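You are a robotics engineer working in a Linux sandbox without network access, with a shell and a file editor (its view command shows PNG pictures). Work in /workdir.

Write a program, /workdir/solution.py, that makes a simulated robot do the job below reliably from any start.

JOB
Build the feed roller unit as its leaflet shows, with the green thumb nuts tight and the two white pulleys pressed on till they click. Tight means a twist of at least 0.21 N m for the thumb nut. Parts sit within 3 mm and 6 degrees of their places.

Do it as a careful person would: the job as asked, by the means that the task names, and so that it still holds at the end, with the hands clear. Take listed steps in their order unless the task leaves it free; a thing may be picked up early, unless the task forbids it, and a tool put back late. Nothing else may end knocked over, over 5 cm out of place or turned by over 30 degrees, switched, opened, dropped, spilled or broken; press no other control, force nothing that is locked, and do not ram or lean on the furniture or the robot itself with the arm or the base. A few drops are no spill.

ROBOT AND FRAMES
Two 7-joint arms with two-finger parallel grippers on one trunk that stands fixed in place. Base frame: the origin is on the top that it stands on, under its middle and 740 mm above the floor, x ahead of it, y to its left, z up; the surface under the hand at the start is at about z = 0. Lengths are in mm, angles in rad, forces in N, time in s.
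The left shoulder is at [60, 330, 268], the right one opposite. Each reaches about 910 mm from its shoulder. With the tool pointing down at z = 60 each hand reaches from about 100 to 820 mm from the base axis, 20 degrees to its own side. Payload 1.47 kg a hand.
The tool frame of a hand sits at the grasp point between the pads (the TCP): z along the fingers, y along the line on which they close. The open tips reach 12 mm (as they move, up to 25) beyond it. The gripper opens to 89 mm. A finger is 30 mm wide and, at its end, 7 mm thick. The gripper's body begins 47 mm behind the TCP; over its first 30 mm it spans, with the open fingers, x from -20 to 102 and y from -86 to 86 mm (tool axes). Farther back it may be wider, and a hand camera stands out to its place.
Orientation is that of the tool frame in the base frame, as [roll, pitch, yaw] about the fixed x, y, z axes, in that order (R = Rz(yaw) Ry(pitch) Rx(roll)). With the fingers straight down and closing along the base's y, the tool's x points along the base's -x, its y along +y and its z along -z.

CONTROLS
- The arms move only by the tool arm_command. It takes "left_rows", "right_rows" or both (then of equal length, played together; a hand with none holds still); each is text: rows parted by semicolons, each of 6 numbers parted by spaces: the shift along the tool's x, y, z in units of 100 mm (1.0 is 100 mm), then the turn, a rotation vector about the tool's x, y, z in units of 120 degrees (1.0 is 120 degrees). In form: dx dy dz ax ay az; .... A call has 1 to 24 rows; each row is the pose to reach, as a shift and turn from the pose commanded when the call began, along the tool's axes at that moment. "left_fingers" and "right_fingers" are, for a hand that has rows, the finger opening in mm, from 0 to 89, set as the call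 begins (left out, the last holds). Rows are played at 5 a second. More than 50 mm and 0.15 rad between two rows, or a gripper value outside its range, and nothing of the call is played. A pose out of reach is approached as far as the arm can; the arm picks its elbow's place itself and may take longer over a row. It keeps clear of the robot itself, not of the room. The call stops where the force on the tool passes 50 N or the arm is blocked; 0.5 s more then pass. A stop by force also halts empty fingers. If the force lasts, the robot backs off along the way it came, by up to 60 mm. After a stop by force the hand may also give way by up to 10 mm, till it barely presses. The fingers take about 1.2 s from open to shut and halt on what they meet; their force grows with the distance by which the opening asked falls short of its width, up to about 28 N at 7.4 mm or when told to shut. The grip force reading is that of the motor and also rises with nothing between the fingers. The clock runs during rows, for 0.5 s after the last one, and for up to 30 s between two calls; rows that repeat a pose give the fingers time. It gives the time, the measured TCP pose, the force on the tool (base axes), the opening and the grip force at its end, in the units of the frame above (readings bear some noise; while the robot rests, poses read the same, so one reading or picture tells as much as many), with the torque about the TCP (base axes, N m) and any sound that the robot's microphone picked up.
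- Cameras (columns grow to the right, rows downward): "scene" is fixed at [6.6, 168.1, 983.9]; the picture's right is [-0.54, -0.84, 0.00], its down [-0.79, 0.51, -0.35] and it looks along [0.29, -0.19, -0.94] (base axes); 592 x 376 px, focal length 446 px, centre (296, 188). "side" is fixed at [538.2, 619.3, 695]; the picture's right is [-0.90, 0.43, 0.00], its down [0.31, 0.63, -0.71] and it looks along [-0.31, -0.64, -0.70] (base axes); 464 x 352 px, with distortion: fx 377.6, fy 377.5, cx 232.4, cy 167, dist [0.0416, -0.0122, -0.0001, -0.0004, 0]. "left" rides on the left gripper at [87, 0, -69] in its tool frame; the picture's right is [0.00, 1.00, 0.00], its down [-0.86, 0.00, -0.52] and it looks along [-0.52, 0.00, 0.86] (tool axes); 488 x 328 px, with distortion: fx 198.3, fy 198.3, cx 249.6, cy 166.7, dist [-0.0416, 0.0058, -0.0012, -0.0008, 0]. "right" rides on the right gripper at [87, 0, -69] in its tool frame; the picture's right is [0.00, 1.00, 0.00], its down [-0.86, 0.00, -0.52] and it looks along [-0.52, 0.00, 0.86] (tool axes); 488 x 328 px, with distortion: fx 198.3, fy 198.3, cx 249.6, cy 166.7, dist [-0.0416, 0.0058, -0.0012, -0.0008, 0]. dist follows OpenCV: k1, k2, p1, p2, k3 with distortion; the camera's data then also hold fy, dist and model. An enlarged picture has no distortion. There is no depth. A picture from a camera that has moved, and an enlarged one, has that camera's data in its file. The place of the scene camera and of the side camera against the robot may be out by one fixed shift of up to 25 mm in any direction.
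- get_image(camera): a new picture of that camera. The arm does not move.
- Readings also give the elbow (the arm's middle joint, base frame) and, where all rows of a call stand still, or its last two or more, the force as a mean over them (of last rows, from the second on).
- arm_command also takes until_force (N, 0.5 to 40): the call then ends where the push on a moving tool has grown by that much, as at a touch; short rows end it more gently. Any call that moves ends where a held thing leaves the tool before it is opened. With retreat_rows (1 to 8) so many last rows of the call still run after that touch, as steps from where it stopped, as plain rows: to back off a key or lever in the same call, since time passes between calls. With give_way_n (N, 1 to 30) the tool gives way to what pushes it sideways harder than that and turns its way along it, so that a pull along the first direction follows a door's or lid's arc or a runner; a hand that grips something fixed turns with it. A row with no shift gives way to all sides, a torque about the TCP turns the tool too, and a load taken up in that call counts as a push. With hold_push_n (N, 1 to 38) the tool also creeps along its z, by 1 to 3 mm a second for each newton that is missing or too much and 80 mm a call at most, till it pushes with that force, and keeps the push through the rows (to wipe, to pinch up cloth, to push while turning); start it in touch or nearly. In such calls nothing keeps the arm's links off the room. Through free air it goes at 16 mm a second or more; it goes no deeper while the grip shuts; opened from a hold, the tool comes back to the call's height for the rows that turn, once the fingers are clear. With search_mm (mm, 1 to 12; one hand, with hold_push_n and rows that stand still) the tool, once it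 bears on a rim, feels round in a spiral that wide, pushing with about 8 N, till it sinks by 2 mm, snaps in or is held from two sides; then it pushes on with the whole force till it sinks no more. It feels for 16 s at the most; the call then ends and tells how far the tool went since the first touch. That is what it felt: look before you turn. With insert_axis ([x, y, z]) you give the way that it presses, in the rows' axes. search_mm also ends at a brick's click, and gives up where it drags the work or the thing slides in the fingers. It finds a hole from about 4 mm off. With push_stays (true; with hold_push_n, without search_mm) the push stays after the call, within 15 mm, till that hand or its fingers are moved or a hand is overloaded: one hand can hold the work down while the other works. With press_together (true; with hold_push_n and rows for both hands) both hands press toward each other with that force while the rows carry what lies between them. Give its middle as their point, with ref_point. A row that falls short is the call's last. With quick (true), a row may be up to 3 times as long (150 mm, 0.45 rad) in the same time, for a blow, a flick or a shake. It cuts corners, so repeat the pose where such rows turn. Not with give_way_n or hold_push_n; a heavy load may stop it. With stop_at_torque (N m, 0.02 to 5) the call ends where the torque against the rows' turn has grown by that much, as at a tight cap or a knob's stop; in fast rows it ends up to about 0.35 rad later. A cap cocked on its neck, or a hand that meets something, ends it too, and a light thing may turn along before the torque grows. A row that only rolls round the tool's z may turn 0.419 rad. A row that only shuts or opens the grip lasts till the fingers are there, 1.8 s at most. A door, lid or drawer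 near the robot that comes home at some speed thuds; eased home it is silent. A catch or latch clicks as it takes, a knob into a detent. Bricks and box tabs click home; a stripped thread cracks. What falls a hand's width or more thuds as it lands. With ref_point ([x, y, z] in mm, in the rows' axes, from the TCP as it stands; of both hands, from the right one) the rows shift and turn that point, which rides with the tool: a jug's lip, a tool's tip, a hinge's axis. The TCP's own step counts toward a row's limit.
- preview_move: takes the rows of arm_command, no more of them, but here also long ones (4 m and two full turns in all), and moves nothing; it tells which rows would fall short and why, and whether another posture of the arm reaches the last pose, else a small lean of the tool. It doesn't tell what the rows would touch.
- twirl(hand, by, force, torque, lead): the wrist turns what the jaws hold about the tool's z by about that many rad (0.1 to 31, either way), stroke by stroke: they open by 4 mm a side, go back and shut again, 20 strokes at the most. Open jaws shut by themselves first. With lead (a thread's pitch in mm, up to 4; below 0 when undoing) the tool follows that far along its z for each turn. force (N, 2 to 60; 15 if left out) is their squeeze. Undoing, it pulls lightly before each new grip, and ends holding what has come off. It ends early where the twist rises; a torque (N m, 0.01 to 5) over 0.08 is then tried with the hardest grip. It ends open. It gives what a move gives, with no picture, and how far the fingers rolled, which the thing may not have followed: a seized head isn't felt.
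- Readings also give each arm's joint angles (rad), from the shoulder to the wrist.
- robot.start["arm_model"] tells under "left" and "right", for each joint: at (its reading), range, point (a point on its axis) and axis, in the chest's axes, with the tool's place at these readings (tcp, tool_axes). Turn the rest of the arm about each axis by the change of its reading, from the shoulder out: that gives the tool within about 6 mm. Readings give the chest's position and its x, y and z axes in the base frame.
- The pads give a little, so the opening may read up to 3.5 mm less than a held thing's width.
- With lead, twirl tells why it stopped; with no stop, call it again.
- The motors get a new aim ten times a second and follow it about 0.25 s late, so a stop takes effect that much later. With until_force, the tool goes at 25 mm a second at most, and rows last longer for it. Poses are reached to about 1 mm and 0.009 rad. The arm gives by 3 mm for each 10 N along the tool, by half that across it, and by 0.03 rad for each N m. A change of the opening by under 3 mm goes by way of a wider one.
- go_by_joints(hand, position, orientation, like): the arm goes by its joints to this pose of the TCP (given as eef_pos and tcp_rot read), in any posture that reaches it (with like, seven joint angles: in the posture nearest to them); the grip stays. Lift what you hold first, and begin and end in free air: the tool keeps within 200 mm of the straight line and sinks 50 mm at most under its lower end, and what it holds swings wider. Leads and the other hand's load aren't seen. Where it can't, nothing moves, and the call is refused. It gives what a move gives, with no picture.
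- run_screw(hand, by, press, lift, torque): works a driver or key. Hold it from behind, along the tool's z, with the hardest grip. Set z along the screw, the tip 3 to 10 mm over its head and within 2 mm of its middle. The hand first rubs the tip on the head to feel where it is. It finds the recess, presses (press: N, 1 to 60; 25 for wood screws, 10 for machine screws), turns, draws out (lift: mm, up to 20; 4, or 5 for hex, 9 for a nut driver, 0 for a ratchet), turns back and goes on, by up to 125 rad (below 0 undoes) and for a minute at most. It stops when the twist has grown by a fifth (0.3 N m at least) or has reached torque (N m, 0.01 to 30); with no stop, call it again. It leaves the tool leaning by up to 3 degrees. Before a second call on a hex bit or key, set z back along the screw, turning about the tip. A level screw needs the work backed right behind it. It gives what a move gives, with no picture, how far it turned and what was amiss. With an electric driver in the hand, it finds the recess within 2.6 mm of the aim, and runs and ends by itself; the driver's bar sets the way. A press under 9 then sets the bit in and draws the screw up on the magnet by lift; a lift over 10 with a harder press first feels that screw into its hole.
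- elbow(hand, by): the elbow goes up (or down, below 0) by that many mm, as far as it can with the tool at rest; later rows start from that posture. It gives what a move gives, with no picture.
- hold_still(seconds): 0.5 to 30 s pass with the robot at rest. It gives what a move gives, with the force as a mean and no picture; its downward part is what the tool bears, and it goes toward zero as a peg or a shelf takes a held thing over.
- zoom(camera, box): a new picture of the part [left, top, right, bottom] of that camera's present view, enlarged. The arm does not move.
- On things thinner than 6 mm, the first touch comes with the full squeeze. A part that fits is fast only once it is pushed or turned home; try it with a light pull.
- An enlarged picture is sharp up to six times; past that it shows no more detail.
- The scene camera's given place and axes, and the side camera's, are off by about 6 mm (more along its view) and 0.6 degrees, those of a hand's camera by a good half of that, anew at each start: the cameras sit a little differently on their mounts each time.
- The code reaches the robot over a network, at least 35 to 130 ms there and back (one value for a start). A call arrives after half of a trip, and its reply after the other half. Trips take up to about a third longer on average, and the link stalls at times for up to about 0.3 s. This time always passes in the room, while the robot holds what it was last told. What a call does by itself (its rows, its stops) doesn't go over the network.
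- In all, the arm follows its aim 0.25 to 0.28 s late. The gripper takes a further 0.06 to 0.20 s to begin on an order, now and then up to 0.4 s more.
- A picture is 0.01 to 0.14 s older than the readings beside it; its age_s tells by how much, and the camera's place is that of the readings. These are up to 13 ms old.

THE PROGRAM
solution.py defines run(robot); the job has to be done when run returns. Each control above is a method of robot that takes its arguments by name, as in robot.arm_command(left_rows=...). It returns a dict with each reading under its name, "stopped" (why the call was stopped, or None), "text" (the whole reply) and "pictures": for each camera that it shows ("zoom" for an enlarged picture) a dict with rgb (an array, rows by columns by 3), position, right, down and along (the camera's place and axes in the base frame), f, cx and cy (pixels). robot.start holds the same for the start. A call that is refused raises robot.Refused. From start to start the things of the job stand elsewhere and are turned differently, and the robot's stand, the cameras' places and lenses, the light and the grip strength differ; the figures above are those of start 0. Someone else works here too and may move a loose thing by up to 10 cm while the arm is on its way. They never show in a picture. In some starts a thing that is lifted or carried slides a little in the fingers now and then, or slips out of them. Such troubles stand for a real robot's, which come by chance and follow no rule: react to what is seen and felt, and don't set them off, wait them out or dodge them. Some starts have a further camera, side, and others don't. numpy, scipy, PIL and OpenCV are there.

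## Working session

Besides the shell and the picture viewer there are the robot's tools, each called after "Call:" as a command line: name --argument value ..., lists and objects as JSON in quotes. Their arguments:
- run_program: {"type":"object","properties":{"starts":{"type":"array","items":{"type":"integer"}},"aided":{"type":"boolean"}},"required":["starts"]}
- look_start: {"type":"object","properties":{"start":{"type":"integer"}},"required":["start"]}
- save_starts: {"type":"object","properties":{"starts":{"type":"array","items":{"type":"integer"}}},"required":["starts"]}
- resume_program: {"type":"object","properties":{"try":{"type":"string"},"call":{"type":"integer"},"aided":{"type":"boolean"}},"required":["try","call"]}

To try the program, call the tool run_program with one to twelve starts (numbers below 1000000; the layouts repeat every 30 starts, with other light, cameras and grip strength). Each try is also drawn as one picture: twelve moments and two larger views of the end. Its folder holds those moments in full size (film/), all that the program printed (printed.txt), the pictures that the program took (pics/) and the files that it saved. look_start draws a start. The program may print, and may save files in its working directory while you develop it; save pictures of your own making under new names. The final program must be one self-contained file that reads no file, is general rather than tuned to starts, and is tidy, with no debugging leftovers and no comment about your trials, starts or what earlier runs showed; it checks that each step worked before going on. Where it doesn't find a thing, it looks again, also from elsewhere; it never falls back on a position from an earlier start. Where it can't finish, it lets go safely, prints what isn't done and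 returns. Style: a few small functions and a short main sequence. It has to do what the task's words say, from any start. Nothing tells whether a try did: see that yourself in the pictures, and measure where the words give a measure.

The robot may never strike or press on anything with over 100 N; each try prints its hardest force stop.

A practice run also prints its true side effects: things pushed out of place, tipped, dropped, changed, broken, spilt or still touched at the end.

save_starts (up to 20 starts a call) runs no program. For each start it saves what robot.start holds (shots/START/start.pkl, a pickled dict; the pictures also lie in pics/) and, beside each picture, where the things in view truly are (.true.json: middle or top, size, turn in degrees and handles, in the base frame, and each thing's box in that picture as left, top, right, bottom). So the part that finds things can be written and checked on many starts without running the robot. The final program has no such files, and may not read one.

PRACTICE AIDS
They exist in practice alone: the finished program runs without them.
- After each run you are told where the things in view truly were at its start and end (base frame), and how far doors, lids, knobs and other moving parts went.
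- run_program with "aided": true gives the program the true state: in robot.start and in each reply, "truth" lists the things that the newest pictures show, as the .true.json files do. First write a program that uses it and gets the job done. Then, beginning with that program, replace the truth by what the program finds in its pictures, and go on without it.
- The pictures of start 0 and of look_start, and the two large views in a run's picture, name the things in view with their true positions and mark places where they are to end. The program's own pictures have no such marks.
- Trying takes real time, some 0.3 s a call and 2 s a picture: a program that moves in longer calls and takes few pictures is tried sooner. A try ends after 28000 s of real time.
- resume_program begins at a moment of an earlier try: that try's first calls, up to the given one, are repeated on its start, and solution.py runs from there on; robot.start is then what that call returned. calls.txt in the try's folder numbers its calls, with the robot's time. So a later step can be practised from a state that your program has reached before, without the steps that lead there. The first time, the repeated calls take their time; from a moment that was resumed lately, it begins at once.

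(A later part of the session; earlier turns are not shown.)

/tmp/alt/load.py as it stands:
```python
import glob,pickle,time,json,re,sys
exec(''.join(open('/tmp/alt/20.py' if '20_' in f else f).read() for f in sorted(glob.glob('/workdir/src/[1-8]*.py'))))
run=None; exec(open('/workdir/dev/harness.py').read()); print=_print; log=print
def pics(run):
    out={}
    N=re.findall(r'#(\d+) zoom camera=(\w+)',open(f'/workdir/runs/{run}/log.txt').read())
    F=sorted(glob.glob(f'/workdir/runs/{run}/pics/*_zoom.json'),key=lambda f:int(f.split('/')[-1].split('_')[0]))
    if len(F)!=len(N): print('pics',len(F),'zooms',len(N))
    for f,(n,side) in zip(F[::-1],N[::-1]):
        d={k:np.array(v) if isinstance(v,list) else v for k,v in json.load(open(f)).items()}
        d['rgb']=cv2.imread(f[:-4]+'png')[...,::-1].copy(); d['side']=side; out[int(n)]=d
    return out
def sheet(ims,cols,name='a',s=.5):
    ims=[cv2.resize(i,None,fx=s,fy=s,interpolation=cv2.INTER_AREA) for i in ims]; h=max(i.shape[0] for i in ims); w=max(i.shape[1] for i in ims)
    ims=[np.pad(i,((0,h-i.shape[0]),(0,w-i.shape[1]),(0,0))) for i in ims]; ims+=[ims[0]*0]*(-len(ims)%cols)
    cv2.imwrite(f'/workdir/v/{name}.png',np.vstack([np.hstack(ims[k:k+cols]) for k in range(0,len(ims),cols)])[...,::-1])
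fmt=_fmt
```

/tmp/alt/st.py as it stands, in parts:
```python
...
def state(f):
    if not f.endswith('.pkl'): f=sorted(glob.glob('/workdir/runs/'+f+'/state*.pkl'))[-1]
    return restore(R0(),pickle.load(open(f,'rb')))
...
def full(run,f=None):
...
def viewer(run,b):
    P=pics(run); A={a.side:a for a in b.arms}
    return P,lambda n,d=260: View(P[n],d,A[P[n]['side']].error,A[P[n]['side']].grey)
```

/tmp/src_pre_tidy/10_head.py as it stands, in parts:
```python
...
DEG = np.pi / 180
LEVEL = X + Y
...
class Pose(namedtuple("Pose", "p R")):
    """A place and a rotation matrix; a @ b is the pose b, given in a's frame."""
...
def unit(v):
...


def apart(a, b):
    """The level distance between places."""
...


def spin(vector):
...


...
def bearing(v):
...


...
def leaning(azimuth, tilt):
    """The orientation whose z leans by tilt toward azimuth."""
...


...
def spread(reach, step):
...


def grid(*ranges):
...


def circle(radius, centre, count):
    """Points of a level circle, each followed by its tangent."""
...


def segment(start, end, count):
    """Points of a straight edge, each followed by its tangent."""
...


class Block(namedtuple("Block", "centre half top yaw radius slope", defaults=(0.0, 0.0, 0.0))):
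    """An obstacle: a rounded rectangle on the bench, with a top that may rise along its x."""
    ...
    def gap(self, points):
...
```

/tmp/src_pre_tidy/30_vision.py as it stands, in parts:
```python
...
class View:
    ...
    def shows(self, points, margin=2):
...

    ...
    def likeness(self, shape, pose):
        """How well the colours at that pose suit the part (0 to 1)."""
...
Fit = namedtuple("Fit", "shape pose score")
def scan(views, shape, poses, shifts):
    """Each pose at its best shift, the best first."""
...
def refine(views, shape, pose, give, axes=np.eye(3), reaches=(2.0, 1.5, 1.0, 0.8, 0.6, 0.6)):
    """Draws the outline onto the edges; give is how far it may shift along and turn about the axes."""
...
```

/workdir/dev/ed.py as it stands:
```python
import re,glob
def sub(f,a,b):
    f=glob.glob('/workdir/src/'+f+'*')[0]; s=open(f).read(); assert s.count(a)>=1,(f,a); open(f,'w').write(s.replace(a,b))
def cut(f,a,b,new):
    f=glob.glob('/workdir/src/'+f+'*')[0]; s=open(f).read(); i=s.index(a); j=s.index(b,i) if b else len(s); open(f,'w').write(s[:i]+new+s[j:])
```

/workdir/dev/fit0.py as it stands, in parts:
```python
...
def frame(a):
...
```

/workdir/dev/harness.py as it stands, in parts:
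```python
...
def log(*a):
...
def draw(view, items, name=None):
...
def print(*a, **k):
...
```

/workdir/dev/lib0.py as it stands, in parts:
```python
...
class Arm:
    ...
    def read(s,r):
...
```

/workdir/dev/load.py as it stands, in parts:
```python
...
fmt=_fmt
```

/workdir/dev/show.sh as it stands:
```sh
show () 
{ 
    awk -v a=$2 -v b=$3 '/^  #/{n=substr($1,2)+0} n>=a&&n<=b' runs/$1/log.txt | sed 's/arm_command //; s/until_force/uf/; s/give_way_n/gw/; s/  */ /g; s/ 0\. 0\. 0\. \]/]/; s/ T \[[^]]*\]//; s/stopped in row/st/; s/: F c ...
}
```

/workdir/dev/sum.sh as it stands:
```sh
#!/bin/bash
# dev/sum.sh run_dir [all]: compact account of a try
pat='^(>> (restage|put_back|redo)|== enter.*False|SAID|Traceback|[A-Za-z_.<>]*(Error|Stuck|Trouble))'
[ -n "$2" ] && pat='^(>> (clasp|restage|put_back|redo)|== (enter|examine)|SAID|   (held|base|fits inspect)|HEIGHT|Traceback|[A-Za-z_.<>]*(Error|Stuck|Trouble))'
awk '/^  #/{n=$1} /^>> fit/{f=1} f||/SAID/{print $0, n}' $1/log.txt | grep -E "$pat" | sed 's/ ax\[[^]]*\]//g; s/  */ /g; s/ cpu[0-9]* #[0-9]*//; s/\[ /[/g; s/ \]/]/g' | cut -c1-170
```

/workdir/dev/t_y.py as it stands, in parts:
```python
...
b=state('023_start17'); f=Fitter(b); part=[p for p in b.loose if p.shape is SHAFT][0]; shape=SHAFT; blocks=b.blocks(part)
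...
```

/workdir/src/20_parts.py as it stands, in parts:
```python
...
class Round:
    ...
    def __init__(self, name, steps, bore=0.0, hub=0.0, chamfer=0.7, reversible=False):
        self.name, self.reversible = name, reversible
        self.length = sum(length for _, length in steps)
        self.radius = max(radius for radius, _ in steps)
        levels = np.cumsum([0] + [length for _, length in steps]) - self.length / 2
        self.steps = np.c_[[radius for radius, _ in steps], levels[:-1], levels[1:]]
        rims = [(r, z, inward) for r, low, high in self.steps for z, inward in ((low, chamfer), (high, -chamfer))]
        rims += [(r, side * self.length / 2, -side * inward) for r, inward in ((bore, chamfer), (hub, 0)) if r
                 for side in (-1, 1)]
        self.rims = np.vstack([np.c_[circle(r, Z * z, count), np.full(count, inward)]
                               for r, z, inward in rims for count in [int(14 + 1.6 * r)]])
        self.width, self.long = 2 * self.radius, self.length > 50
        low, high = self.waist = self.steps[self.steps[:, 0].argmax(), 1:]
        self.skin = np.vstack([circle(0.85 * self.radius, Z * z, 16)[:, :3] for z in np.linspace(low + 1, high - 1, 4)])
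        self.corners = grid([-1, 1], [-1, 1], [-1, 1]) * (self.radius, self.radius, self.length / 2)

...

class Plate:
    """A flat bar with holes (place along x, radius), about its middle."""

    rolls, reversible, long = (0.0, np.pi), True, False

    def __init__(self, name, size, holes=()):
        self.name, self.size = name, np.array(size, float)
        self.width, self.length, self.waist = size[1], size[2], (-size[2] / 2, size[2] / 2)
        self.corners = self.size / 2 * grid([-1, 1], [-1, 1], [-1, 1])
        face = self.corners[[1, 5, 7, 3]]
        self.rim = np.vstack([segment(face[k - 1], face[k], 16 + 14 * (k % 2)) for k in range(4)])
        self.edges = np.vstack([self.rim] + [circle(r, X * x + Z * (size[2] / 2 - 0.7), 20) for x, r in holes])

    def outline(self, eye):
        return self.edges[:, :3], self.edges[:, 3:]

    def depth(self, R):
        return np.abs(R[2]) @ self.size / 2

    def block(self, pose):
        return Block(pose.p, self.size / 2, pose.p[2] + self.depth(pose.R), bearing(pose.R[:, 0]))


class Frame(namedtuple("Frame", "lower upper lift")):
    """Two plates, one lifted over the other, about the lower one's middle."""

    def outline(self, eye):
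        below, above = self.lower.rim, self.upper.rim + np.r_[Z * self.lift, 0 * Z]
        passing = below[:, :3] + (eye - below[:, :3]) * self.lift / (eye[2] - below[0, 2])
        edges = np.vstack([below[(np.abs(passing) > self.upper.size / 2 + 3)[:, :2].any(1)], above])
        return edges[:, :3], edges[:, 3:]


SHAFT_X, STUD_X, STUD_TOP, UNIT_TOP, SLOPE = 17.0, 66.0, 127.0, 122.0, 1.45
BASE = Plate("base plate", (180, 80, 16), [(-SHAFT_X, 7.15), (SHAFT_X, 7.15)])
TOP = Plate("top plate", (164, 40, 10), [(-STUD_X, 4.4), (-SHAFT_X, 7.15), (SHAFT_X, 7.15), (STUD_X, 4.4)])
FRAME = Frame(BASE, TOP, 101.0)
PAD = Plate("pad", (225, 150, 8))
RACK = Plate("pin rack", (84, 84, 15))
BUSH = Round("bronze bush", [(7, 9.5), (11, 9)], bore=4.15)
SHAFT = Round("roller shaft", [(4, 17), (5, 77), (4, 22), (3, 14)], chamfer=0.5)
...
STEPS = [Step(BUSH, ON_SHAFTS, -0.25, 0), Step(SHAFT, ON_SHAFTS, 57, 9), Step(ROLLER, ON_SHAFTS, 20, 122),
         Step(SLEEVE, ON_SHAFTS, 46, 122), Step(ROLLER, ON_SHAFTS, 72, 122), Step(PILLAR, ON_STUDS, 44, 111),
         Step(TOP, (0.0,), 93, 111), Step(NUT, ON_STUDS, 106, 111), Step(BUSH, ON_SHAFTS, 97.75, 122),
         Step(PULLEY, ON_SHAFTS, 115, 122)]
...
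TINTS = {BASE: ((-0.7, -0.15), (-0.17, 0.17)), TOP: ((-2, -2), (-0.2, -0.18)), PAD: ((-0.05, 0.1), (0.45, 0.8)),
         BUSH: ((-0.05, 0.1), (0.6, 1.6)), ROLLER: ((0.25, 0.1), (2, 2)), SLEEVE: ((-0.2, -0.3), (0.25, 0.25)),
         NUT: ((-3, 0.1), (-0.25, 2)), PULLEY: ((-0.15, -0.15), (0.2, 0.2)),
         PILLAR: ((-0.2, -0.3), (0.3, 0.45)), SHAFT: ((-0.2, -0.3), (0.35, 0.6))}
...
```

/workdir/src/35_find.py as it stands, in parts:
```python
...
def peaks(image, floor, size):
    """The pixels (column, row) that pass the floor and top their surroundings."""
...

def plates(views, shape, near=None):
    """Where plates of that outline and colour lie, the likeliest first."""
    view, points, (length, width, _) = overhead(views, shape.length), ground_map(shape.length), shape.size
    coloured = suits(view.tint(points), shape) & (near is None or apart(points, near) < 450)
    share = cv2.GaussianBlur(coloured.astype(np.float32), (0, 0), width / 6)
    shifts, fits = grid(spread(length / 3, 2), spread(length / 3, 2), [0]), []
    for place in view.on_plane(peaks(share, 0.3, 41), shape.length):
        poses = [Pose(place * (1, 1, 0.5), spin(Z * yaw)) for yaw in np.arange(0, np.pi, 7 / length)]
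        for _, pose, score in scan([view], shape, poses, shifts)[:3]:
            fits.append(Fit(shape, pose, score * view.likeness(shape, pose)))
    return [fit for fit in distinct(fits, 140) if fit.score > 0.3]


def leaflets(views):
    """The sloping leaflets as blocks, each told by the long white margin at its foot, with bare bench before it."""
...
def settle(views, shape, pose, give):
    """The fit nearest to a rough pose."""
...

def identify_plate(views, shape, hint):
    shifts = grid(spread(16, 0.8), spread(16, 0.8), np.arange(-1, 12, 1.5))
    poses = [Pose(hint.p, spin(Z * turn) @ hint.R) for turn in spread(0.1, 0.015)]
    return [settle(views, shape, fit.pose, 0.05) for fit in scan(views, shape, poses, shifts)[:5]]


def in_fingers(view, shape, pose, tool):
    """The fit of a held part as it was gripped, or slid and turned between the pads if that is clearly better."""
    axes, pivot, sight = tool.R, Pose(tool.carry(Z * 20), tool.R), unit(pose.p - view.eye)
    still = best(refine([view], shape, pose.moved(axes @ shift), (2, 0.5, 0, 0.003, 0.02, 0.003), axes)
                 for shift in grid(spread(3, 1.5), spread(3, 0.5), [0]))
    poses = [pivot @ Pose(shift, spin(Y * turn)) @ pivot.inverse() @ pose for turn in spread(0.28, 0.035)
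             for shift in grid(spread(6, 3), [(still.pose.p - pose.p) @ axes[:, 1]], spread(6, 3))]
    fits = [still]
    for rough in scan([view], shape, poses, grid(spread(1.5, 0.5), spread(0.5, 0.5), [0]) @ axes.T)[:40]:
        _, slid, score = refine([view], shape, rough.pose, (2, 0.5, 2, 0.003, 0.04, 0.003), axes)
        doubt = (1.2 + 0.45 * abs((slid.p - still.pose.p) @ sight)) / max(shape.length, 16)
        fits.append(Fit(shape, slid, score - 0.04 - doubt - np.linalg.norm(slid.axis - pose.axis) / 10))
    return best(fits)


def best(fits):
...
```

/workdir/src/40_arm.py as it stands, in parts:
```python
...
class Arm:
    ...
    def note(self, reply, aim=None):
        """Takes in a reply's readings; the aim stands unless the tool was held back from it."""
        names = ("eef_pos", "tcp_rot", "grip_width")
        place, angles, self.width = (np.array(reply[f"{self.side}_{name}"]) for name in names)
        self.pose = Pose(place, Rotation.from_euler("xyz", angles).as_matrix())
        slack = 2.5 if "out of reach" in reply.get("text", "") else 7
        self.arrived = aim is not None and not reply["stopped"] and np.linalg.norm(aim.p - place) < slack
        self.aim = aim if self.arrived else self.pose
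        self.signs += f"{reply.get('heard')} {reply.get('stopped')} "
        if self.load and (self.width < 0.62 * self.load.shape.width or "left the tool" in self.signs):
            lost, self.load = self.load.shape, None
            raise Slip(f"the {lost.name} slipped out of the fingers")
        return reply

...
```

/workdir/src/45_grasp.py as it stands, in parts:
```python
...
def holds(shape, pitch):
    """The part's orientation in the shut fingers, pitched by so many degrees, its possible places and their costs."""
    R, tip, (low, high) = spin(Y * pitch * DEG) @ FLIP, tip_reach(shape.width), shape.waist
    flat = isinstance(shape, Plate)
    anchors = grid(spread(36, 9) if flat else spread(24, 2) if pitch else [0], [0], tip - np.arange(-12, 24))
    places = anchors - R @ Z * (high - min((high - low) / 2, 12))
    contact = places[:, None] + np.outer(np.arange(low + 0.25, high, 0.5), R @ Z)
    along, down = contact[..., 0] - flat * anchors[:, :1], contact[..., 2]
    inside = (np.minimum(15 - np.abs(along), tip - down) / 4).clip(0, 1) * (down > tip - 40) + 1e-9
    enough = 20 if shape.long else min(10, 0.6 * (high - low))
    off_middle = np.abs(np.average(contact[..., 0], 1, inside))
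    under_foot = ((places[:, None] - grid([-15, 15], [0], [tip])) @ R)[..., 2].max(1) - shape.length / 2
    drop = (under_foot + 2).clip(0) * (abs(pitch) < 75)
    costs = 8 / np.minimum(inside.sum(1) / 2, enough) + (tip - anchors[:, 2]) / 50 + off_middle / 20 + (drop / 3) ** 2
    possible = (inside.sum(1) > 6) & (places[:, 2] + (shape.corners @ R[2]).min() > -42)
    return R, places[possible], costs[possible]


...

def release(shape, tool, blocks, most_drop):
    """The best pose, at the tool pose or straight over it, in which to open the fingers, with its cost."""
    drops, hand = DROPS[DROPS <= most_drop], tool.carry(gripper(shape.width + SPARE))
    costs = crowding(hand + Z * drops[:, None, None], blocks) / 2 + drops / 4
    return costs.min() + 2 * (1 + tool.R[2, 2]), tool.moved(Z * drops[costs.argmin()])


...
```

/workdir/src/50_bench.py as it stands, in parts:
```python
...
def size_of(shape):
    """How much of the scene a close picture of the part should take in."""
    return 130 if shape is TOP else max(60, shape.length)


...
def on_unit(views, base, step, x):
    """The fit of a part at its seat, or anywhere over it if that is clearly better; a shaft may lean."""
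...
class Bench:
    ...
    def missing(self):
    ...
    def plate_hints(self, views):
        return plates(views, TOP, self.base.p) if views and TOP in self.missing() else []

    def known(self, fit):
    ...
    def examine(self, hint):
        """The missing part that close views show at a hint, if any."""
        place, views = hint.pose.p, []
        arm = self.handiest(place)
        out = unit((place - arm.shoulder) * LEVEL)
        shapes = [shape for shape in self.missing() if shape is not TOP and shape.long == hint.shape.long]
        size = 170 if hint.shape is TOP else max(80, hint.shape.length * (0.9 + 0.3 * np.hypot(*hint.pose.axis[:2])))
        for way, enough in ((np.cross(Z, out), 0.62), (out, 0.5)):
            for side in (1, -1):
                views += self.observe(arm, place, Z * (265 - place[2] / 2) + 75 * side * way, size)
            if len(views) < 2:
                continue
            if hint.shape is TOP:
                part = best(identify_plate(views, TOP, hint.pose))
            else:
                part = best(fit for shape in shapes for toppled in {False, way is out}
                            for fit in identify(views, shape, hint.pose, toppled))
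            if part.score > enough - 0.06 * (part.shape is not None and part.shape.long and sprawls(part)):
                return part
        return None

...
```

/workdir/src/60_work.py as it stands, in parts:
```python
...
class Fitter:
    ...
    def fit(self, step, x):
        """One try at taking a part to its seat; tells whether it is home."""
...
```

```bash
cd /workdir; dev/sum.sh runs/031_start86; ls runs/031_start86/state* | tail -3; ls runs/031_start86/film | tail -4; awk '/SAID the top plate slipped/{f=1} f' runs/031_start86/log.txt | grep -E "examine|search" | sed 's/  */ /g' | cut -c1-150 | head -20; . dev/show.sh; n=$(grep -B3 "SAID the top plate slipped" runs/031_start86/log.txt | grep -oE "^  #[0-9]+" | tail -1 | tr -d ' #'); show 031_start86 $((n-8)) $((n+3))
```

```text
SAID the bronze bush slipped out of the fingers #275
SAID the bronze bush is not on the unit #295
>> restage sleeve [3.5 -231.6 15.2] t0/100 s0.94 #474
>> restage roller [182. -321.9 15.8] t25/-90 s0.77 #552
SAID the top plate slipped out of the fingers #664
SAID the top plate is not on the unit #684
SAID Given up: no top plate is to be found. Not fitted: top plate, thumb nut, thumb nut, bronze bush, bronze bush, pulley, pulley #1022
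SAID done 12 calls 1023 clock 2372.3 real 2931 cpu 773 #1023
runs/031_start86/state0628.pkl
runs/031_start86/state0654.pkl
runs/031_start86/state0802.pkl
08_1277s.png
09_1583s.png
10_1951s.png
11_2372s.png
>> search plate [330.8 -39.8 4.1] t0/164 s0.75
 fits examine plate [328.3 -57.1 1.6] t0/-25 s0.21
== examine plate [330.8 -39.8 4.1] t0/164 s0.75 -> None cpu4 #696
 fits examine plate [ 462.9 -177.1 11. ] t0/-165 s0.36
== examine plate [ 464. -178. 5.] t0/0 s0.36 -> None cpu4 #708
== search -> None cpu183 #802
>> search None
 fits examine plate [287.5 -63.3 3.5] t5/-5 s0.40
== examine plate [288. -70. 5.] t0/0 s0.38 -> None cpu4 #860
== search -> None cpu113 #920
>> search None
== search -> None cpu123 #1022
 #656 right_rows=7:[ 0.19 -0.66 134.89] -> t1271 p [331.1, -38.8, 78.7] F [0.4, 0.9, 0.2] w 24.8 0.1 
 #657 right_rows=1:[0. 0. 0. 0. 0. 0.] right_fingers=48.0 -> t1273 p [331.0, -38.9, 78.7] F [-0.3, 0.5, 1.1] w 48.1 0.1 
 #658 zoom camera=right box=[135 92 362 244]
 #659 uf=6 right_rows=3:[-0.24 -0.05 30.] -> t1275 p [331.2, -38.9, 48.0] F [-0.1, 0.8, 0.8] w 48.1 0.0 
 #660 uf=6 right_rows=4:[ 0.03 -0. 20.] -> t1276 p [330.5, -40.0, 27.1] F [-1.2, 0.8, 0.4] w 48.1 0.1 
 #661 right_rows=1:[0. 0. 0. 0. 0. 0.] right_fingers=0.0 -> t1277 p [330.7, -39.7, 27.2] F [0.4, 0.5, 0.1] w 40.1 20.9 
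 fits clasp plate [330.8 -40.1 4.1] t0/164 s0.61
== clasp -> None cpu0 #661
 #662 right_rows=4:[ -0.03 0.12 -25.] -> t1279 p [331.4, -40.5, 51.5] F [-0.2, -0.3, -1.7] w 40.1 21.4 
 #663 right_rows=6:[ -0.22 0.79 -162.66] -> t1281 p [328.6, -40.9, 216.4] F [0.7, -1.3, -1.5] w 40.1 21.1 
 #664 go_by_joints hand=right position=[210.74 -39.84 214.92] orientation=[3.14 0. 1.57] -> t1282 p [211.4, -38.8, 216.2] F [-0.1, 0.1, -1.1] w 0.1 17.1 stopped: the held
SAID the top plate slipped out of the fingers
 #665 right_rows=1:[0. 0. 0. 0. 0. 0.] right_fingers=9.1 -> t1283 p [211.4, -38.9, 216.0] F [0.2, 0.1, -0.3] w 10.0 0.0 
 #666 right_rows=4:[ 0. 0.38 -30.] -> t1285 p [211.6, -38.9, 247.4] F [0.5, 0.7, 0.3] w 10.0 0.0 
 #667 go_by_joints hand=right position=[200.88 -40.78 294.52] orientation=[3.14 0.21 3.14] -> t1287 p [200.7, -40.4, 295.3] F [0.1, 0.4, 0.4] w 10.0 0.1 
```

```bash
cd /workdir/dev; python3 - <<'E'
from st import *
r='031_start86'; b=full(r); P,V=viewer(r,b)
ks=[k for k in sorted(P) if k>684]
T=np.array([291,-67,18.])
sel=[k for k in ks if V(k).shows(T,30)]
print(sel,[V(k).eye.round() for k in sel[:12]])
sheet([P[k]['rgb'] for k in sel[:12]],4,'a',.9)
E
```

```text
[687, 690, 693, 696, 699, 715, 741, 747, 750, 773, 779, 787, 805, 811, 839, 842, 845, 848, 852, 856, 860, 889, 895, 901, 923, 929, 957, 960, 963, 991, 997, 1003] [array([279.,  12., 272.]), array([381., -91., 272.]), array([382.,  12., 272.]), array([283., -96., 271.]), array([ 404., -112.,  504.]), array([143., -13., 505.]), array([395.,   1., 503.]), array([142.,  99., 505.]), array([142., 123., 497.]), array([ 396., -218.,  505.]), array([ 136., -117.,  503.]), array([ 385., -438.,  504.])]
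```

View /workdir/v/a.png

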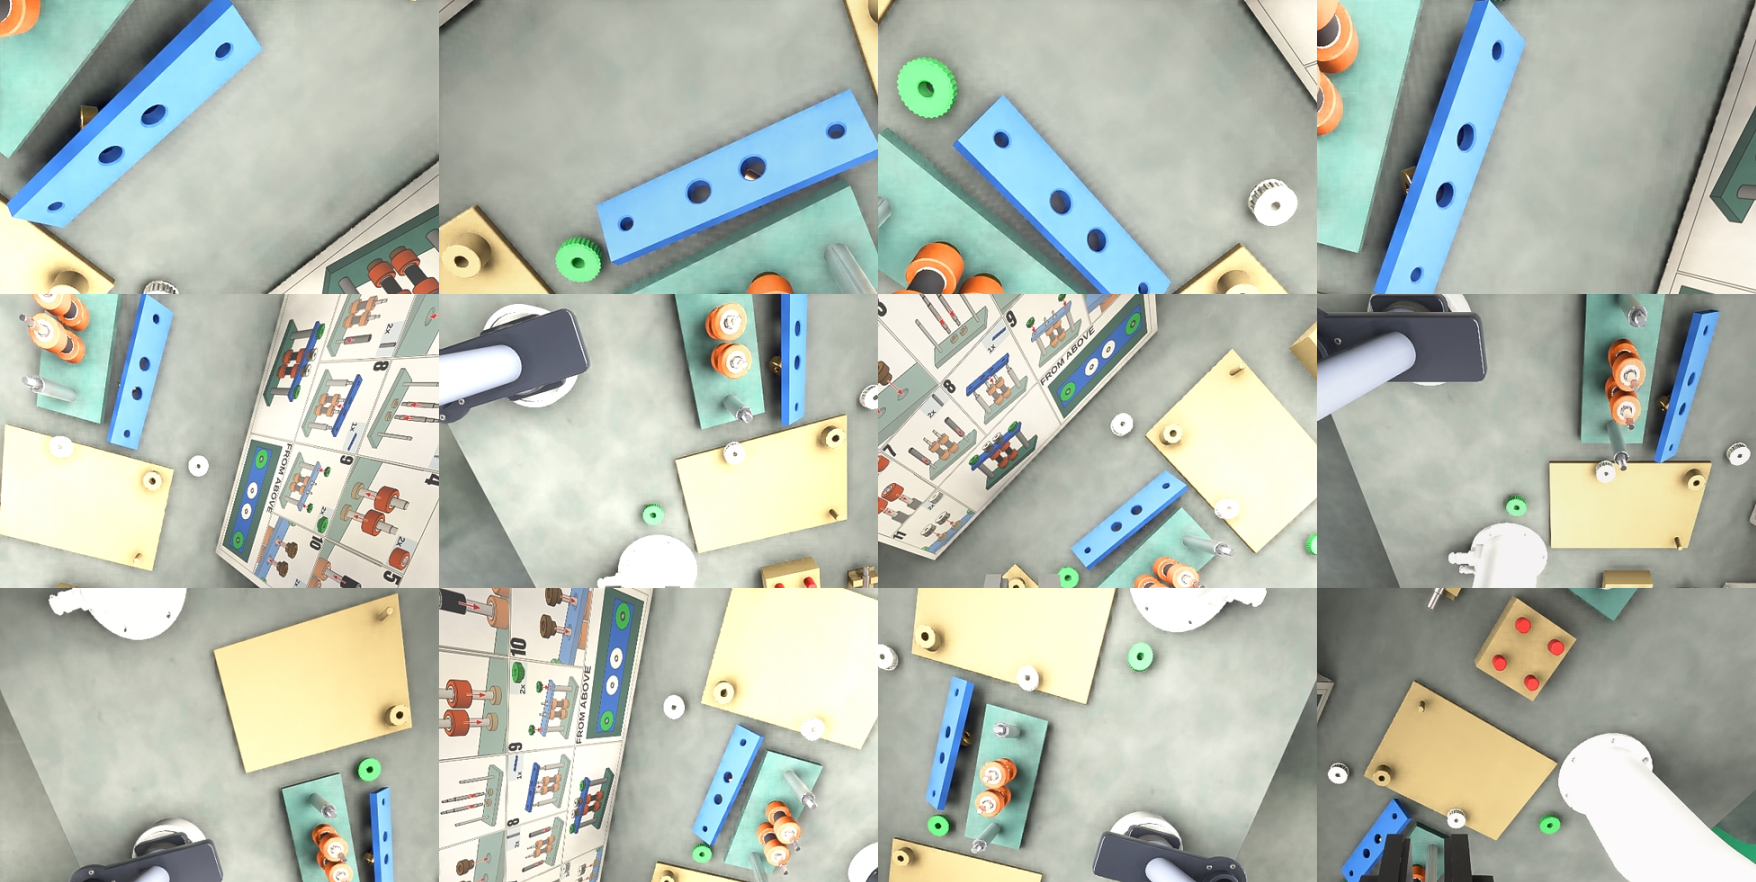

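```bash
cd /workdir; for d in $(grep -l "top plate slipped" runs/*/log.txt); do echo $d $(grep -m1 "^   base" $d | cut -c9-40); awk '/>> clasp plate/&&!f{c=$0} /SAID the top plate slipped/&&!f{f=1; print c; print p} /^  #/{p=$0} f&&/== examine plate|>> clasp plate|SAID/{print; if(++n>5)exit}' $d | sed 's/  */ /g; s/orientation.*-> / /' | grep -v "slipped\|not on the unit"| cut -c1-140; done; dev/sum.sh runs/031_start67
```

```text
runs/031_start61/log.txt plate [ 260. -189.9 7.1] t0/
>> clasp plate [ 382.2 -190.8 3.4] t0/58 s0.55 grip 3.8 right pitch 0 tool [ 382.2 -190.7 26.5] tilt 0 yaw 90 held [ 0. 0. 23.1]
 #625 arm_command right_rows=6:[ -0.58 -0.37 -163.79 0. 0. 0. ] -> t1196 p [381.6, -189.7, 214.0] F [-0.3, -0.4, -0.5] T [0.04, 0.0, 0.0] w 
== examine plate [ 382.2 -190.8 3.4] t0/58 s0.55 -> plate [ 387.2 -188.5 3.9] t0/151 s0.68 cpu2 #650
>> clasp plate [ 387.2 -188.5 3.9] t0/151 s0.68 grip 3.4 right pitch 0 tool [ 387.2 -188.5 27. ] tilt 0 yaw 90 held [ 0. 0. 23.1]
runs/031_start72/log.txt plate [262.6 -41.3 7.2] t0/0 s
>> clasp plate [352. -39.6 4.5] t0/92 s0.72 grip 8.6 left pitch 0 tool [352. -39.5 26.6] tilt 0 yaw -93 held [ 0. 0. 22.1]
 #565 arm_command left_rows=6:[ 0.75 -0.07 -162.81 0. 0. 0. ] -> t1056 p [354.1, -38.8, 214.5] F [0.6, -0.3, 0.4] T [0.04, 0.0, 0.01] w 0.0 
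== examine plate [352. -39.6 4.5] t0/92 s0.72 -> plate [355.1 -40.5 3.8] t0/-0 s0.82 cpu2 #591
>> clasp plate [355.1 -40.5 3.8] t0/-0 s0.82 grip 5.2 left pitch 0 tool [355.2 -40.5 27. ] tilt 0 yaw -93 held [ 0. 0. 23.1]
SAID the bronze bush is not where it was
SAID done 19 calls 852 clock 1845.6 real 2380 cpu 296
runs/031_start86/log.txt plate [210.8 -39.8 7.6] t0/0 s
>> clasp plate [330.8 -39.8 4.1] t0/164 s0.75 grip 3.4 right pitch 0 tool [330.7 -39.8 27.3] tilt 0 yaw 90 held [ 0. 0. 23.1]
 #664 go_by_joints hand=right position=[210.74 -39.84 214.92]  t1282 p [211.4, -38.8, 216.2] F [-0.1, 0.1, -1.1] T [0.01, 0.03, -0.01] w 0.1
== examine plate [330.8 -39.8 4.1] t0/164 s0.75 -> None cpu4 #696
== examine plate [ 464. -178. 5.] t0/0 s0.36 -> None cpu4 #708
== examine plate [288. -70. 5.] t0/0 s0.38 -> None cpu4 #860
SAID Given up: no top plate is to be found. Not fitted: top plate, thumb nut, thumb nut, bronze bush, bronze bush, pulley, pulley
SAID the bronze bush slipped out of the fingers #222
SAID the bronze bush is not on the unit #243
== enter right [262.2 -274.1 41.7] 9.50 -> False #284
== enter right [261.7 -273.5 41.7] 9.50 -> False #295
SAID the right arm cannot get the bronze bush into its place #302
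>> put_back right #302
== enter right [261.7 -274.6 42.3] 9.50 -> False #326
== enter right [261.4 -273.4 42.3] 9.50 -> False #337
SAID the right arm cannot get the bronze bush into its place #344
>> put_back right #344
== enter right [261.4 -271.7 43.5] 9.50 -> False #432
SAID the bronze bush slipped out of the fingers #437
>> restage roller [113.7 -431.7 18.5] t0/61 s0.87 #678
>> restage nut [175.2 -217.5 8.3] t0/90 s0.72 #838
>> restage bush [262.4 -270.6 20.2] t21/95 s0.79 #916
SAID there is no way to take the bronze bush #916
>> restage bush [300.6 -316.8 25.1] t0/-142 s0.93 #949
>> restage pulley [332.9 -319.7 7.] t0/-175 s0.88 #1020
SAID done 19 calls 1072 clock 2481.4 real 3019 cpu 418 #1072
```

```bash
cd /workdir; . dev/show.sh; show 031_start67 212 300 | grep -v -E "zoom|hints_in|go_by" | cut -c1-150 | awk 'NR<=62'; ls runs/031_start67/*.jpg | awk -F/ '{print $3}' | awk -F_ '$1>215&&$1<470' | tr '\n' ' '
```

```text
 #212 right_rows=1:[0. 0. 0. 0. 0. 0.] right_fingers=30.0 -> t447 p [248.7, -493.9, 94.2] F [0.9, -0.2, 0.4] w 29.9 0.0 
 #214 uf=6 right_rows=3:[-0.09 0.02 30.] -> t450 p [249.6, -494.8, 63.9] F [-0.6, -1.7, -0.7] w 29.9 0.1 
 #215 uf=6 right_rows=4:[ 0.01 0. 20.] -> t451 p [251.1, -494.9, 45.0] F [0.1, 0.6, 0.2] w 29.9 0.1 
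 #216 right_rows=1:[0. 0. 0. 0. 0. 0.] right_fingers=0.0 -> t453 p [251.1, -494.9, 45.2] F [0.3, 0.2, 1.1] w 21.2 27.6 
 fits clasp bush [ 250.6 -494.5 17.3] t0/-108 s0.93
== clasp -> None cpu0 #216
 #217 right_rows=4:[ -0.01 -0.01 -25.] -> t454 p [251.1, -495.6, 69.1] F [0.6, 0.1, -0.6] w 21.2 28.1 
 #218 right_rows=6:[ -0.1 -0.07 -157.15] -> t456 p [248.4, -494.2, 227.3] F [1.4, -0.1, -0.1] w 21.2 27.8 
 #220 right_rows=2:[ 0. 0. 31.86] -> t460 p [262.2, -273.2, 194.5] F [-0.1, -0.2, -0.6] w 21.2 27.8 
 fits in_hand [bush [ 258.5 -275.4 166.8] t0/-90 s0.38 | bush [ 263. -274.2 166.1] t1/77 s0.77]
 held [-0.58 0. 27.7 ] -> [0.45 1.33 0. ] [-0. -0. 0.]
 #222 uf=8 right_rows=7:[ -0.45 -1.33 135. 0. 0. -0. ] -> t466 p [261.6, -273.5, 132.1] F [-0.2, -0.3, -0.1] w 0.0 22.5 st 4: the held thing left the 
!! enter the bronze bush slipped out of the fingers
SAID the bronze bush slipped out of the fingers
 #223 right_rows=1:[0. 0. 0. 0. 0. 0.] right_fingers=9.0 -> t467 p [261.6, -273.4, 132.1] F [-0.6, 0.6, -0.2] w 7.9 0.0 
 #224 right_rows=4:[ 0.06 -0.01 -30.] -> t469 p [261.8, -272.6, 162.6] F [0.0, -0.7, 0.7] w 7.9 0.0 
 #225 right_rows=2:[ 0.08 -0.02 -40.24] -> t470 p [260.6, -272.5, 201.2] F [-0.6, 0.5, 0.0] w 7.9 0.0 
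 base plate [ 262.3 -289.8 7.6] t0/0 s0.72 shift 0.1
 base plate [ 262.2 -289.8 7.6] t0/0 s0.71 shift 0.2
 base plate [ 262.2 -289.8 7.6] t0/0 s0.69 shift 0.1
 fits inspect bush [ 262. -269.7 19.8] t2/64 s0.48
!! fit the bronze bush is not on the unit
SAID the bronze bush is not on the unit
>> search bush [ 250.6 -494.6 17.3] t0/-108 s0.76
 #245 right_rows=1:[ 0. 0. 10.43] -> t515 p [257.7, -512.6, 205.0] F [-0.5, -0.3, 1.0] w 7.9 0.1 
 #249 right_rows=1:[ 0. 0. -10.43] -> t522 p [276.5, -507.9, 214.9] F [0.0, 0.7, 0.0] w 7.9 0.0 
 #251 right_rows=1:[ 0. 0. 10.43] -> t526 p [264.3, -470.7, 204.8] F [0.4, 0.4, 0.3] w 7.9 0.1 
 #253 right_rows=1:[ 0. 0. -10.43] -> t527 p [264.3, -470.4, 215.0] F [-1.2, 0.2, 0.0] w 7.9 0.0 
 #255 right_rows=1:[ 0. 0. 10.43] -> t532 p [277.1, -467.6, 203.6] F [0.0, 0.7, 1.5] w 7.9 0.1 
 fits examine bush [ 266.9 -514.2 28.8] t71/-90 s0.21
== examine bush [ 250.6 -494.6 17.3] t0/-108 s0.76 -> None cpu31 #256
 #257 right_rows=1:[ 0. 0. -10.43] -> t562 p [277.3, -468.9, 215.2] F [-0.5, 0.5, -0.4] w 7.9 0.0 
 #261 right_rows=1:[ 0. 0. 12.45] -> t572 p [294.0, -256.3, 203.3] F [-0.6, -0.6, -0.5] w 7.9 0.0 
 #266 right_rows=1:[-3.92 0. 18.43] -> t581 p [292.6, -182.8, 186.3] F [0.7, 0.5, -0.2] w 7.9 0.0 
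 #268 right_rows=1:[ 3.92 0. -18.43] -> t582 p [291.8, -182.2, 204.3] F [-0.2, -0.3, 1.0] w 7.9 0.1 
 #270 right_rows=1:[0. 0. 2.54] -> t585 p [228.0, -215.5, 203.6] F [-0.1, -0.8, 1.0] w 7.9 0.1 
 fits examine bush [ 262.4 -270.6 20.2] t21/95 s0.82
== examine bush [ 256.5 -265.6 13.2] t180/0 s0.36 -> bush [ 262.4 -270.6 20.2] t21/95 s0.79 cpu30 #271
== search -> None cpu62 #271
>> fit bronze bush 17.00
== direct_grip bush [ 423.8 -360.9 8.8] t0/-88 s0.86 bronze bush 17.00 [0] -> grip 7.0 right pitch 0 tool [ 423.8 -360.9 36.8] tilt 0 yaw 36 held [ 0.
== direct_grip bush [237.1 37.5 9.2] t0/141 s0.86 bronze bush 17.00 [0] -> grip 5.5 right pitch 0 tool [237.1 37.5 36.2] tilt 0 yaw 144 held [ 0. 0. 2
== direct_grip bush [118.3 54.4 9.8] t0/65 s0.82 bronze bush 17.00 [0] -> grip 5.5 right pitch 0 tool [118.3 54.4 36.7] tilt 0 yaw 60 held [ 0. 0. 27.
== direct_grip bush [ 262.4 -270.6 20.2] t21/95 s0.79 bronze bush 17.00 [0] -> None cpu0 #271
>> clasp bush [118.3 54.4 9.8] t0/65 s0.82 grip 5.5 right pitch 0 tool [118.3 54.4 36.7] tilt 0 yaw 60 held [ 0. 0. 27.]
 #273 right_rows=6:[ 0.01 -0. 115.56] -> t620 p [118.5, 56.3, 87.9] F [0.3, 0.9, 0.2] w 7.9 0.1 
 #274 right_rows=1:[0. 0. 0. 0. 0. 0.] right_fingers=30.0 -> t621 p [118.3, 56.2, 87.9] F [0.3, 1.1, 0.0] w 30.2 0.1 
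 #276 uf=6 right_rows=3:[ 0.38 0.02 30.] -> t623 p [120.6, 54.4, 57.4] F [0.6, 0.2, -0.2] w 30.2 0.0 
 #277 uf=6 right_rows=4:[ 0. 0. 20. 0. 0. 0.] -> t625 p [119.9, 52.8, 36.1] F [-0.3, 0.6, 0.5] w 30.2 0.0 
 #278 right_rows=1:[0. 0. 0. 0. 0. 0.] right_fingers=0.0 -> t626 p [119.8, 53.0, 36.4] F [-0.8, 0.5, 0.2] w 21.9 27.6 
 fits clasp bush [118.5 54.7 9.8] t0/65 s0.79
== clasp -> None cpu0 #278
 #279 right_rows=4:[ -0. 0. -25. 0. 0. 0.] -> t628 p [119.5, 54.1, 61.1] F [-0.6, 0.1, -0.1] w 21.9 27.8 
 #280 right_rows=6:[ -0.02 0. -150.85] -> t630 p [117.8, 53.0, 212.8] F [-0.3, -0.5, -0.7] w 21.9 27.5 
 #282 right_rows=1:[ 0. 0. 19.38] -> t634 p [262.9, -274.7, 193.7] F [1.0, -0.8, 0.1] w 21.9 27.9 
 fits in_hand [bush [ 259.9 -276.8 167.4] t0/58 s0.37 | bush [ 262.9 -275.5 165.1] t1/81 s0.86]
 held [ 0.92 -0. 26.35] -> [ 0.49 0.11 -0. ] [0. 0.12 0. ]
 #284 uf=8 right_rows=7:[ -0.44 -0.11 135. -0. -0.12 -0. ] -> t642 p [262.7, -273.0, 68.7] F [-0.1, 0.1, -0.1] w 21.9 28.0 st 7
== enter right [ 262.2 -274.1 41.7] ax[ 0. -0.1 -57.3] 9.50 -> False cpu0 #284
 #285 right_rows=5:[ -0.43 -0.23 -143.93] -> t644 p [261.5, -275.7, 212.0] F [0.6, -0.8, -1.1] w 21.9 27.5 
 base plate [ 262.3 -289.7 7.6] t0/0 s0.68 shift 0.0
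 fits inspect bush [ 261.8 -270.4 19. ] t3/46 s0.66
0216_clasp.jpg 0221_in_hand.jpg 0243_inspect.jpg 0256_examine.jpg 0271_examine.jpg 0278_clasp.jpg 0283_in_hand.jpg 0291_inspect.jpg 0294_in_hand.jpg 0302_inspect.jpg 0305_in_hand.jpg 0313_examine.jpg 0320_clasp.jpg 0325_in_hand.jpg 0333_inspect.jpg 0336_in_hand.jpg 0344_inspect.jpg 0347_in_hand.jpg 0355_examine.jpg 0363_clasp.jpg 0368_in_hand.jpg 0445_inspect.jpg 0452_clasp.jpg 0457_in_hand.jpg 
```

```bash
cd /workdir; python3 - <<'E'
import sys; sys.path.insert(0,'/workdir/dev')
from ed import *
cut('20','class Plate:','class Frame','''class Plate:
    """A flat bar with holes (place along x, radius), about its middle; only a loose one is seen from all sides."""

    rolls, reversible, long, handhold = (0.0, np.pi), True, False, 36

    def __init__(self, name, size, holes=(), loose=False):
        self.name, self.size = name, np.array(size, float)
        self.width, self.length, self.waist = size[1], size[2], (-size[2] / 2, size[2] / 2)
        self.corners, self.least_width = self.size / 2 * grid([-1, 1], [-1, 1], [-1, 1]), self.width
        face = self.corners[[1, 5, 7, 3]]
        self.rim = np.vstack([segment(face[k - 1], face[k], 16 + 14 * (k % 2)) for k in range(4)])
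        edges = np.vstack([self.rim] + [circle(r, X * x + Z * (size[2] / 2 - 0.7), 20) for x, r in holes])
        self.edges = np.vstack([edges, edges * (1, 1, -1, 1, 1, 1)]) if loose else edges

    def outline(self, eye):
        """The edges of the faces that are turned toward eye, as points and tangents in the plate's frame."""
        points, half = self.edges[:, :3], self.size / 2
        seen = ((np.abs(points) > half - 0.8) & (np.sign(points) * eye > half)).any(1)
        return points[seen], self.edges[seen, 3:]

    def depth(self, R):
        return np.abs(R[2]) @ self.size / 2

    def block(self, pose):
        yaw = bearing(pose.R[:, 0])
        return Block(pose.p, np.abs(spin(-Z * yaw) @ pose.R) @ self.size / 2, pose.p[2] + self.depth(pose.R), yaw)


class Leaning(Plate):
    """The upright bar that a plate fills when it is rolled about its length. Let go at its slant, it falls flat."""

    reversible, handhold = False, 72

    def __init__(self, plate, roll):
        self.plate, self.turn, steep = plate, spin(X * roll), abs(roll) > 55 * DEG
        super().__init__(plate.name, np.abs(self.turn) @ plate.size)
        self.least_width, self.slant = plate.length, spin(X * 35 * DEG * steep)
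        if not steep:
            self.waist = (-self.length / 2, plate.length - self.length / 2)

    def outline(self, eye):
        return [vectors @ self.turn.T for vectors in self.plate.outline(eye @ self.turn)]


''')
sub('20','(STUD_X, 4.4)])','(STUD_X, 4.4)], True)')
sub('20','''        self.width, self.long = 2 * self.radius, self.length > 50
''','''        self.width, self.least_width, self.long = 2 * self.radius, 2 * self.radius, self.length > 50
''')
sub('40','self.width < 0.62 * self.load.shape.width','self.width < 0.62 * self.load.shape.least_width')
sub('45','spread(36, 9) if flat','spread(shape.handhold, 9) if flat')
sub('45','''def release(''','''def squared(part):
    """A plate in any pose, as the upright bar that it fills."""
    along = part.pose.R[:, 0]
    across = unit(np.cross(Z, along))
    R = np.c_[along, across, np.cross(along, across)]
    _, sideways, upward = part.pose.axis @ R
    return Fit(Leaning(part.shape, -np.arctan(sideways / upward)), Pose(part.pose.p, R), part.score)


def release(''')
sub('35','''def plates(views, shape, near=None):''','''def plates(views, shape, near=None, floor=0.3):''')
sub('35','peaks(share, 0.3, 41)','peaks(share, floor, 41)')
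sub('35','if fit.score > 0.3]\n\n\ndef leaflets','if fit.score > floor]\n\n\ndef leaflets')
cut('35','def identify_plate(','def in_fingers','''def identify_plate(views, shape, hint, toppled):
    """Fits of a plate to close views of a hint: lying flat, or else propped up in any way."""
    yaw, poses = bearing(hint.R[:, 0]), []
    tilts = grid(np.arange(-80, 91, 10), (-12, -6, 0, 6, 12)) if toppled else [(0, 0)]
    for (roll, pitch), turn in product(tilts, spread(0.13, 0.03 if toppled else 0.015)):
        R = leaning(yaw + turn, pitch * DEG) @ spin(X * roll * DEG)
        poses.append(Pose(hint.p * LEVEL + Z * shape.depth(R), R))
    reach, give = (28, 0.12) if toppled else (16, 0.05)
    shifts = grid(spread(reach, 0.8), spread(reach, 0.8), np.arange(-2, 12, 1.5))
    return [settle(views, shape, fit.pose, give) for fit in scan(views, shape, poses, shifts)[:5 + 20 * toppled]]


''')
sub('50','best(identify_plate(views, TOP, hint.pose))','best(identify_plate(views, TOP, hint.pose, way is out))')
sub('50','130 if shape is TOP else','130 if isinstance(shape, Plate) else')
sub('50','''        return plates(views, TOP, self.base.p) if views and TOP in self.missing() else []
''','''        hints = plates(views, TOP, self.base.p, 0.15) if views and TOP in self.missing() else []
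        return [hint for hint in hints if all(block.gap(hint.pose.p) > 0 for block in self.fixtures if block.slope)]
''')
E
cd dev; cat > t_plate.py <<'E'
from st import *
r='031_start86'; b=full(r); P,V=viewer(r,b)
b.loose=[f for f in b.loose if f.shape is not TOP]
for ks in ([699],[699,715],[741],[747],[750],[699,715,741,747,750],[805],[811],[923,929]):
    print(ks,fmt(b.plate_hints([V(k,500) for k in ks])))
for ks,h in (([848,852,856,860],Pose(np.array([288,-70,5.]),spin(Z*-95*DEG))),):
    views=[V(k) for k in ks]; t=time.time()
    print(fmt(best(identify_plate(views[:2],TOP,h,False))))
    F=sorted(identify_plate(views,TOP,h,True),key=lambda f:-f.score); print(fmt(F[:8]),time.time()-t)
    sheet([draw(v,[(TOP,F[0].pose)]) for v in views],2,'a',.7); pickle.dump(tuple(F[0].pose),open('/tmp/p86.pkl','wb'))
E
python3 t_plate.py
```

```text
[699] [plate [288. -68.   5.] t0/0 s0.32]
[699, 715] [plate [288. -68.   5.] t0/0 s0.32]
[741] [plate [288. -68.   5.] t0/0 s0.39]
[747] [plate [272. -78.   5.] t0/0 s0.29]
[750] [plate [288. -38.   5.] t0/0 s0.17]
[699, 715, 741, 747, 750] [plate [286. -80.   5.] t0/0 s0.25]
[805] [plate [280. -80.   5.] t0/0 s0.17]
[811] [plate [288. -68.   5.] t0/0 s0.29]
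[923, 929] [plate [288. -60.   5.] t0/0 s0.31]
plate [287.  -67.5   3.9] t6/-5 s0.35
[plate [290.1 -66.6  18.1] t47/-5 s0.66 | plate [290.1 -66.6  18.1] t47/-5 s0.65 | plate [290.1 -66.6  18.1] t47/-5 s0.65 | plate [290.1 -66.6  18.1] t47/-5 s0.65 | plate [290.1 -66.6  18.1] t47/-5 s0.65 | plate [290.1 -66.6  18.1] t47/-5 s0.65 | plate [290.1 -66.6  18.1] t47/-5 s0.65 | plate [290.1 -66.6  18.1] t47/-5 s0.65] 102.1202073097229
```

```bash
cd /workdir/dev; python3 - <<'E'
import sys; sys.path.insert(0,'/workdir/dev')
from ed import *
sub('35','''    yaw, poses = bearing(hint.R[:, 0]), []
''','''    if max(view.likeness(shape, hint) for view in views) < 0.1:
        return []
    yaw, poses = bearing(hint.R[:, 0]), []
''')
E
cat > t_plate2.py <<'E'
from st import *
OLD=Plate("top plate", (164, 40, 10), [(-STUD_X, 4.4), (-SHAFT_X, 7.15), (SHAFT_X, 7.15), (STUD_X, 4.4)]); TINTS[OLD]=TINTS[TOP]
for r in sys.argv[1:]:
    L=open(f'/workdir/runs/{r}/log.txt').read().split('\n'); z=[]; n=0; out=[]
    b=state(sorted(glob.glob(f'/workdir/runs/{r}/state*.pkl'))[0]); P,V=viewer(r,b)
    top=[f for f in b.loose if f.shape is TOP][0]
    for l in L:
        m=re.match(r'  #(\d+) (\w+)',l)
        if m:
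            n=int(m[1])
            if m[2]=='zoom': z.append(n)
        if l.startswith('>> fit'): bb=state(f'/workdir/runs/{r}/state{n:04d}.pkl')
        if l.startswith('   fits examine plate') and not out:
            v=[V(k) for k in z[-2:]]; f,g=[best(identify_plate(v,s,top.pose,False)) for s in (OLD,TOP)]
            out.append('ex %.2f %.2f d%.1f z%.1f %.1f'%(f.score,g.score,apart(f.pose.p,g.pose.p),f.pose.p[2],g.pose.p[2]))
        if l.startswith('   fits clasp plate') and len(out)<2:
            v=[V(z[-1],120)]; f,g=[refine(v,s,scan(v,s,[top.pose],grid(spread(4,.5),spread(4,.5),[0.]))[0].pose,(2,2,0,0,0,0)) for s in (OLD,TOP)]
            out.append('cl %.2f %.2f d%.1f'%(f.score,g.score,apart(f.pose.p,g.pose.p)))
        if l.startswith('   fits inspect plate'):
            v=[V(k) for k in (z[-4],z[-2])]; arm={a.side:a for a in bb.arms}[P[z[-1]]['side']]
            f,g=[on_unit(v,arm.base,STEPS[6]._replace(shape=s),0) for s in (OLD,TOP)]
            out.append('in %.2f %.2f d%.1f z%.1f %.1f'%(f.score,g.score,apart(f.pose.p,g.pose.p),f.pose.p[2],g.pose.p[2]))
    print(r[9:],' | '.join(out))
E
python3 t_plate2.py 031_start{86,76,75,70,62,67} > /tmp/a1 & python3 t_plate2.py 031_start{84,85,72,74,60,61} > /tmp/a2; wait; cat /tmp/a1 /tmp/a2
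```

```text
86 ex 0.75 0.76 d0.0 z4.2 4.1 | cl 0.61 0.56 d0.0 | in 0.24 0.23 d0.1 z108.0 108.0
76 ex 0.80 0.74 d0.1 z4.3 4.4 | cl 0.59 0.54 d0.0 | in 0.62 0.64 d0.0 z108.3 108.4
75 ex 0.79 0.79 d0.0 z4.7 4.8 | cl 0.63 0.58 d0.0 | in 0.65 0.69 d0.0 z108.1 108.2
70 ex 0.76 0.70 d0.0 z4.3 4.3 | cl 0.57 0.52 d0.0 | in 0.54 0.59 d0.1 z108.5 108.6
62 ex 0.74 0.70 d0.0 z4.2 4.2 | cl 0.72 0.66 d0.0 | in 0.61 0.64 d0.3 z109.5 108.8
67 ex 0.67 0.67 d0.0 z4.1 4.1 | cl 0.60 0.55 d0.0 | in 0.69 0.72 d0.0 z108.4 108.5
84 ex 0.71 0.73 d0.0 z3.9 3.9 | cl 0.50 0.46 d0.0 | in 0.55 0.61 d0.0 z107.9 107.9
85 ex 0.80 0.81 d0.0 z4.2 4.2 | cl 0.67 0.61 d0.0 | in 0.62 0.66 d0.0 z107.7 107.8
72 ex 0.72 0.64 d0.0 z4.5 4.6 | cl 0.68 0.62 d0.0 | in 0.25 0.22 d0.6 z109.6 109.7 | in 0.64 0.66 d0.0 z108.0 108.2
74 ex 0.58 0.52 d0.0 z4.9 4.9 | cl 0.38 0.35 d0.0 | in 0.58 0.63 d0.0 z109.8 109.8
60 ex 0.69 0.66 d0.0 z3.7 3.8 | cl 0.71 0.65 d0.0 | in 0.69 0.72 d0.0 z107.3 107.3
61 ex 0.70 0.72 d0.0 z3.0 2.9 | cl 0.58 0.53 d0.0 | in 0.25 0.23 d0.0 z109.2 109.2 | in 0.26 0.25 d0.0 z109.8 109.8 | in 0.63 0.68 d0.0 z108.4 108.5
```

```bash
cd /workdir; grep -E "examine plate|clasp plate|calibrate" runs/031_start74/log.txt | cut -c1-170; n=$(grep -A12 ">> clasp plate" runs/031_start74/log.txt | grep "== clasp" | grep -oE "[0-9]+$"); ls runs/031_start74/*${n}_clasp.jpg; python3 -c "
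import cv2;cv2.imwrite('v/a.png',cv2.imread('runs/031_start74/%04d_clasp.jpg'%$n))"
```

```text
>> calibrate right
== calibrate -> None cpu1 #71
>> calibrate left
== calibrate -> None cpu2 #106
   fits examine plate [372.  -88.9   5.3] t1/16 s0.54
== examine plate [372. -88.   5.] t0/0 s0.80 -> plate [371.9 -89.    5.1] t1/10 s0.53 cpu5 #150
>> clasp plate [371.9 -89.    5.1] t1/10 s0.53 grip 2.9 right pitch 0 tool [372.2 -89.   27.3] tilt 1 yaw 91 held [ 0.   0.  22.1]
   fits clasp plate [370.3 -88.7   5.1] t1/10 s0.38
runs/031_start74/0607_clasp.jpg
```

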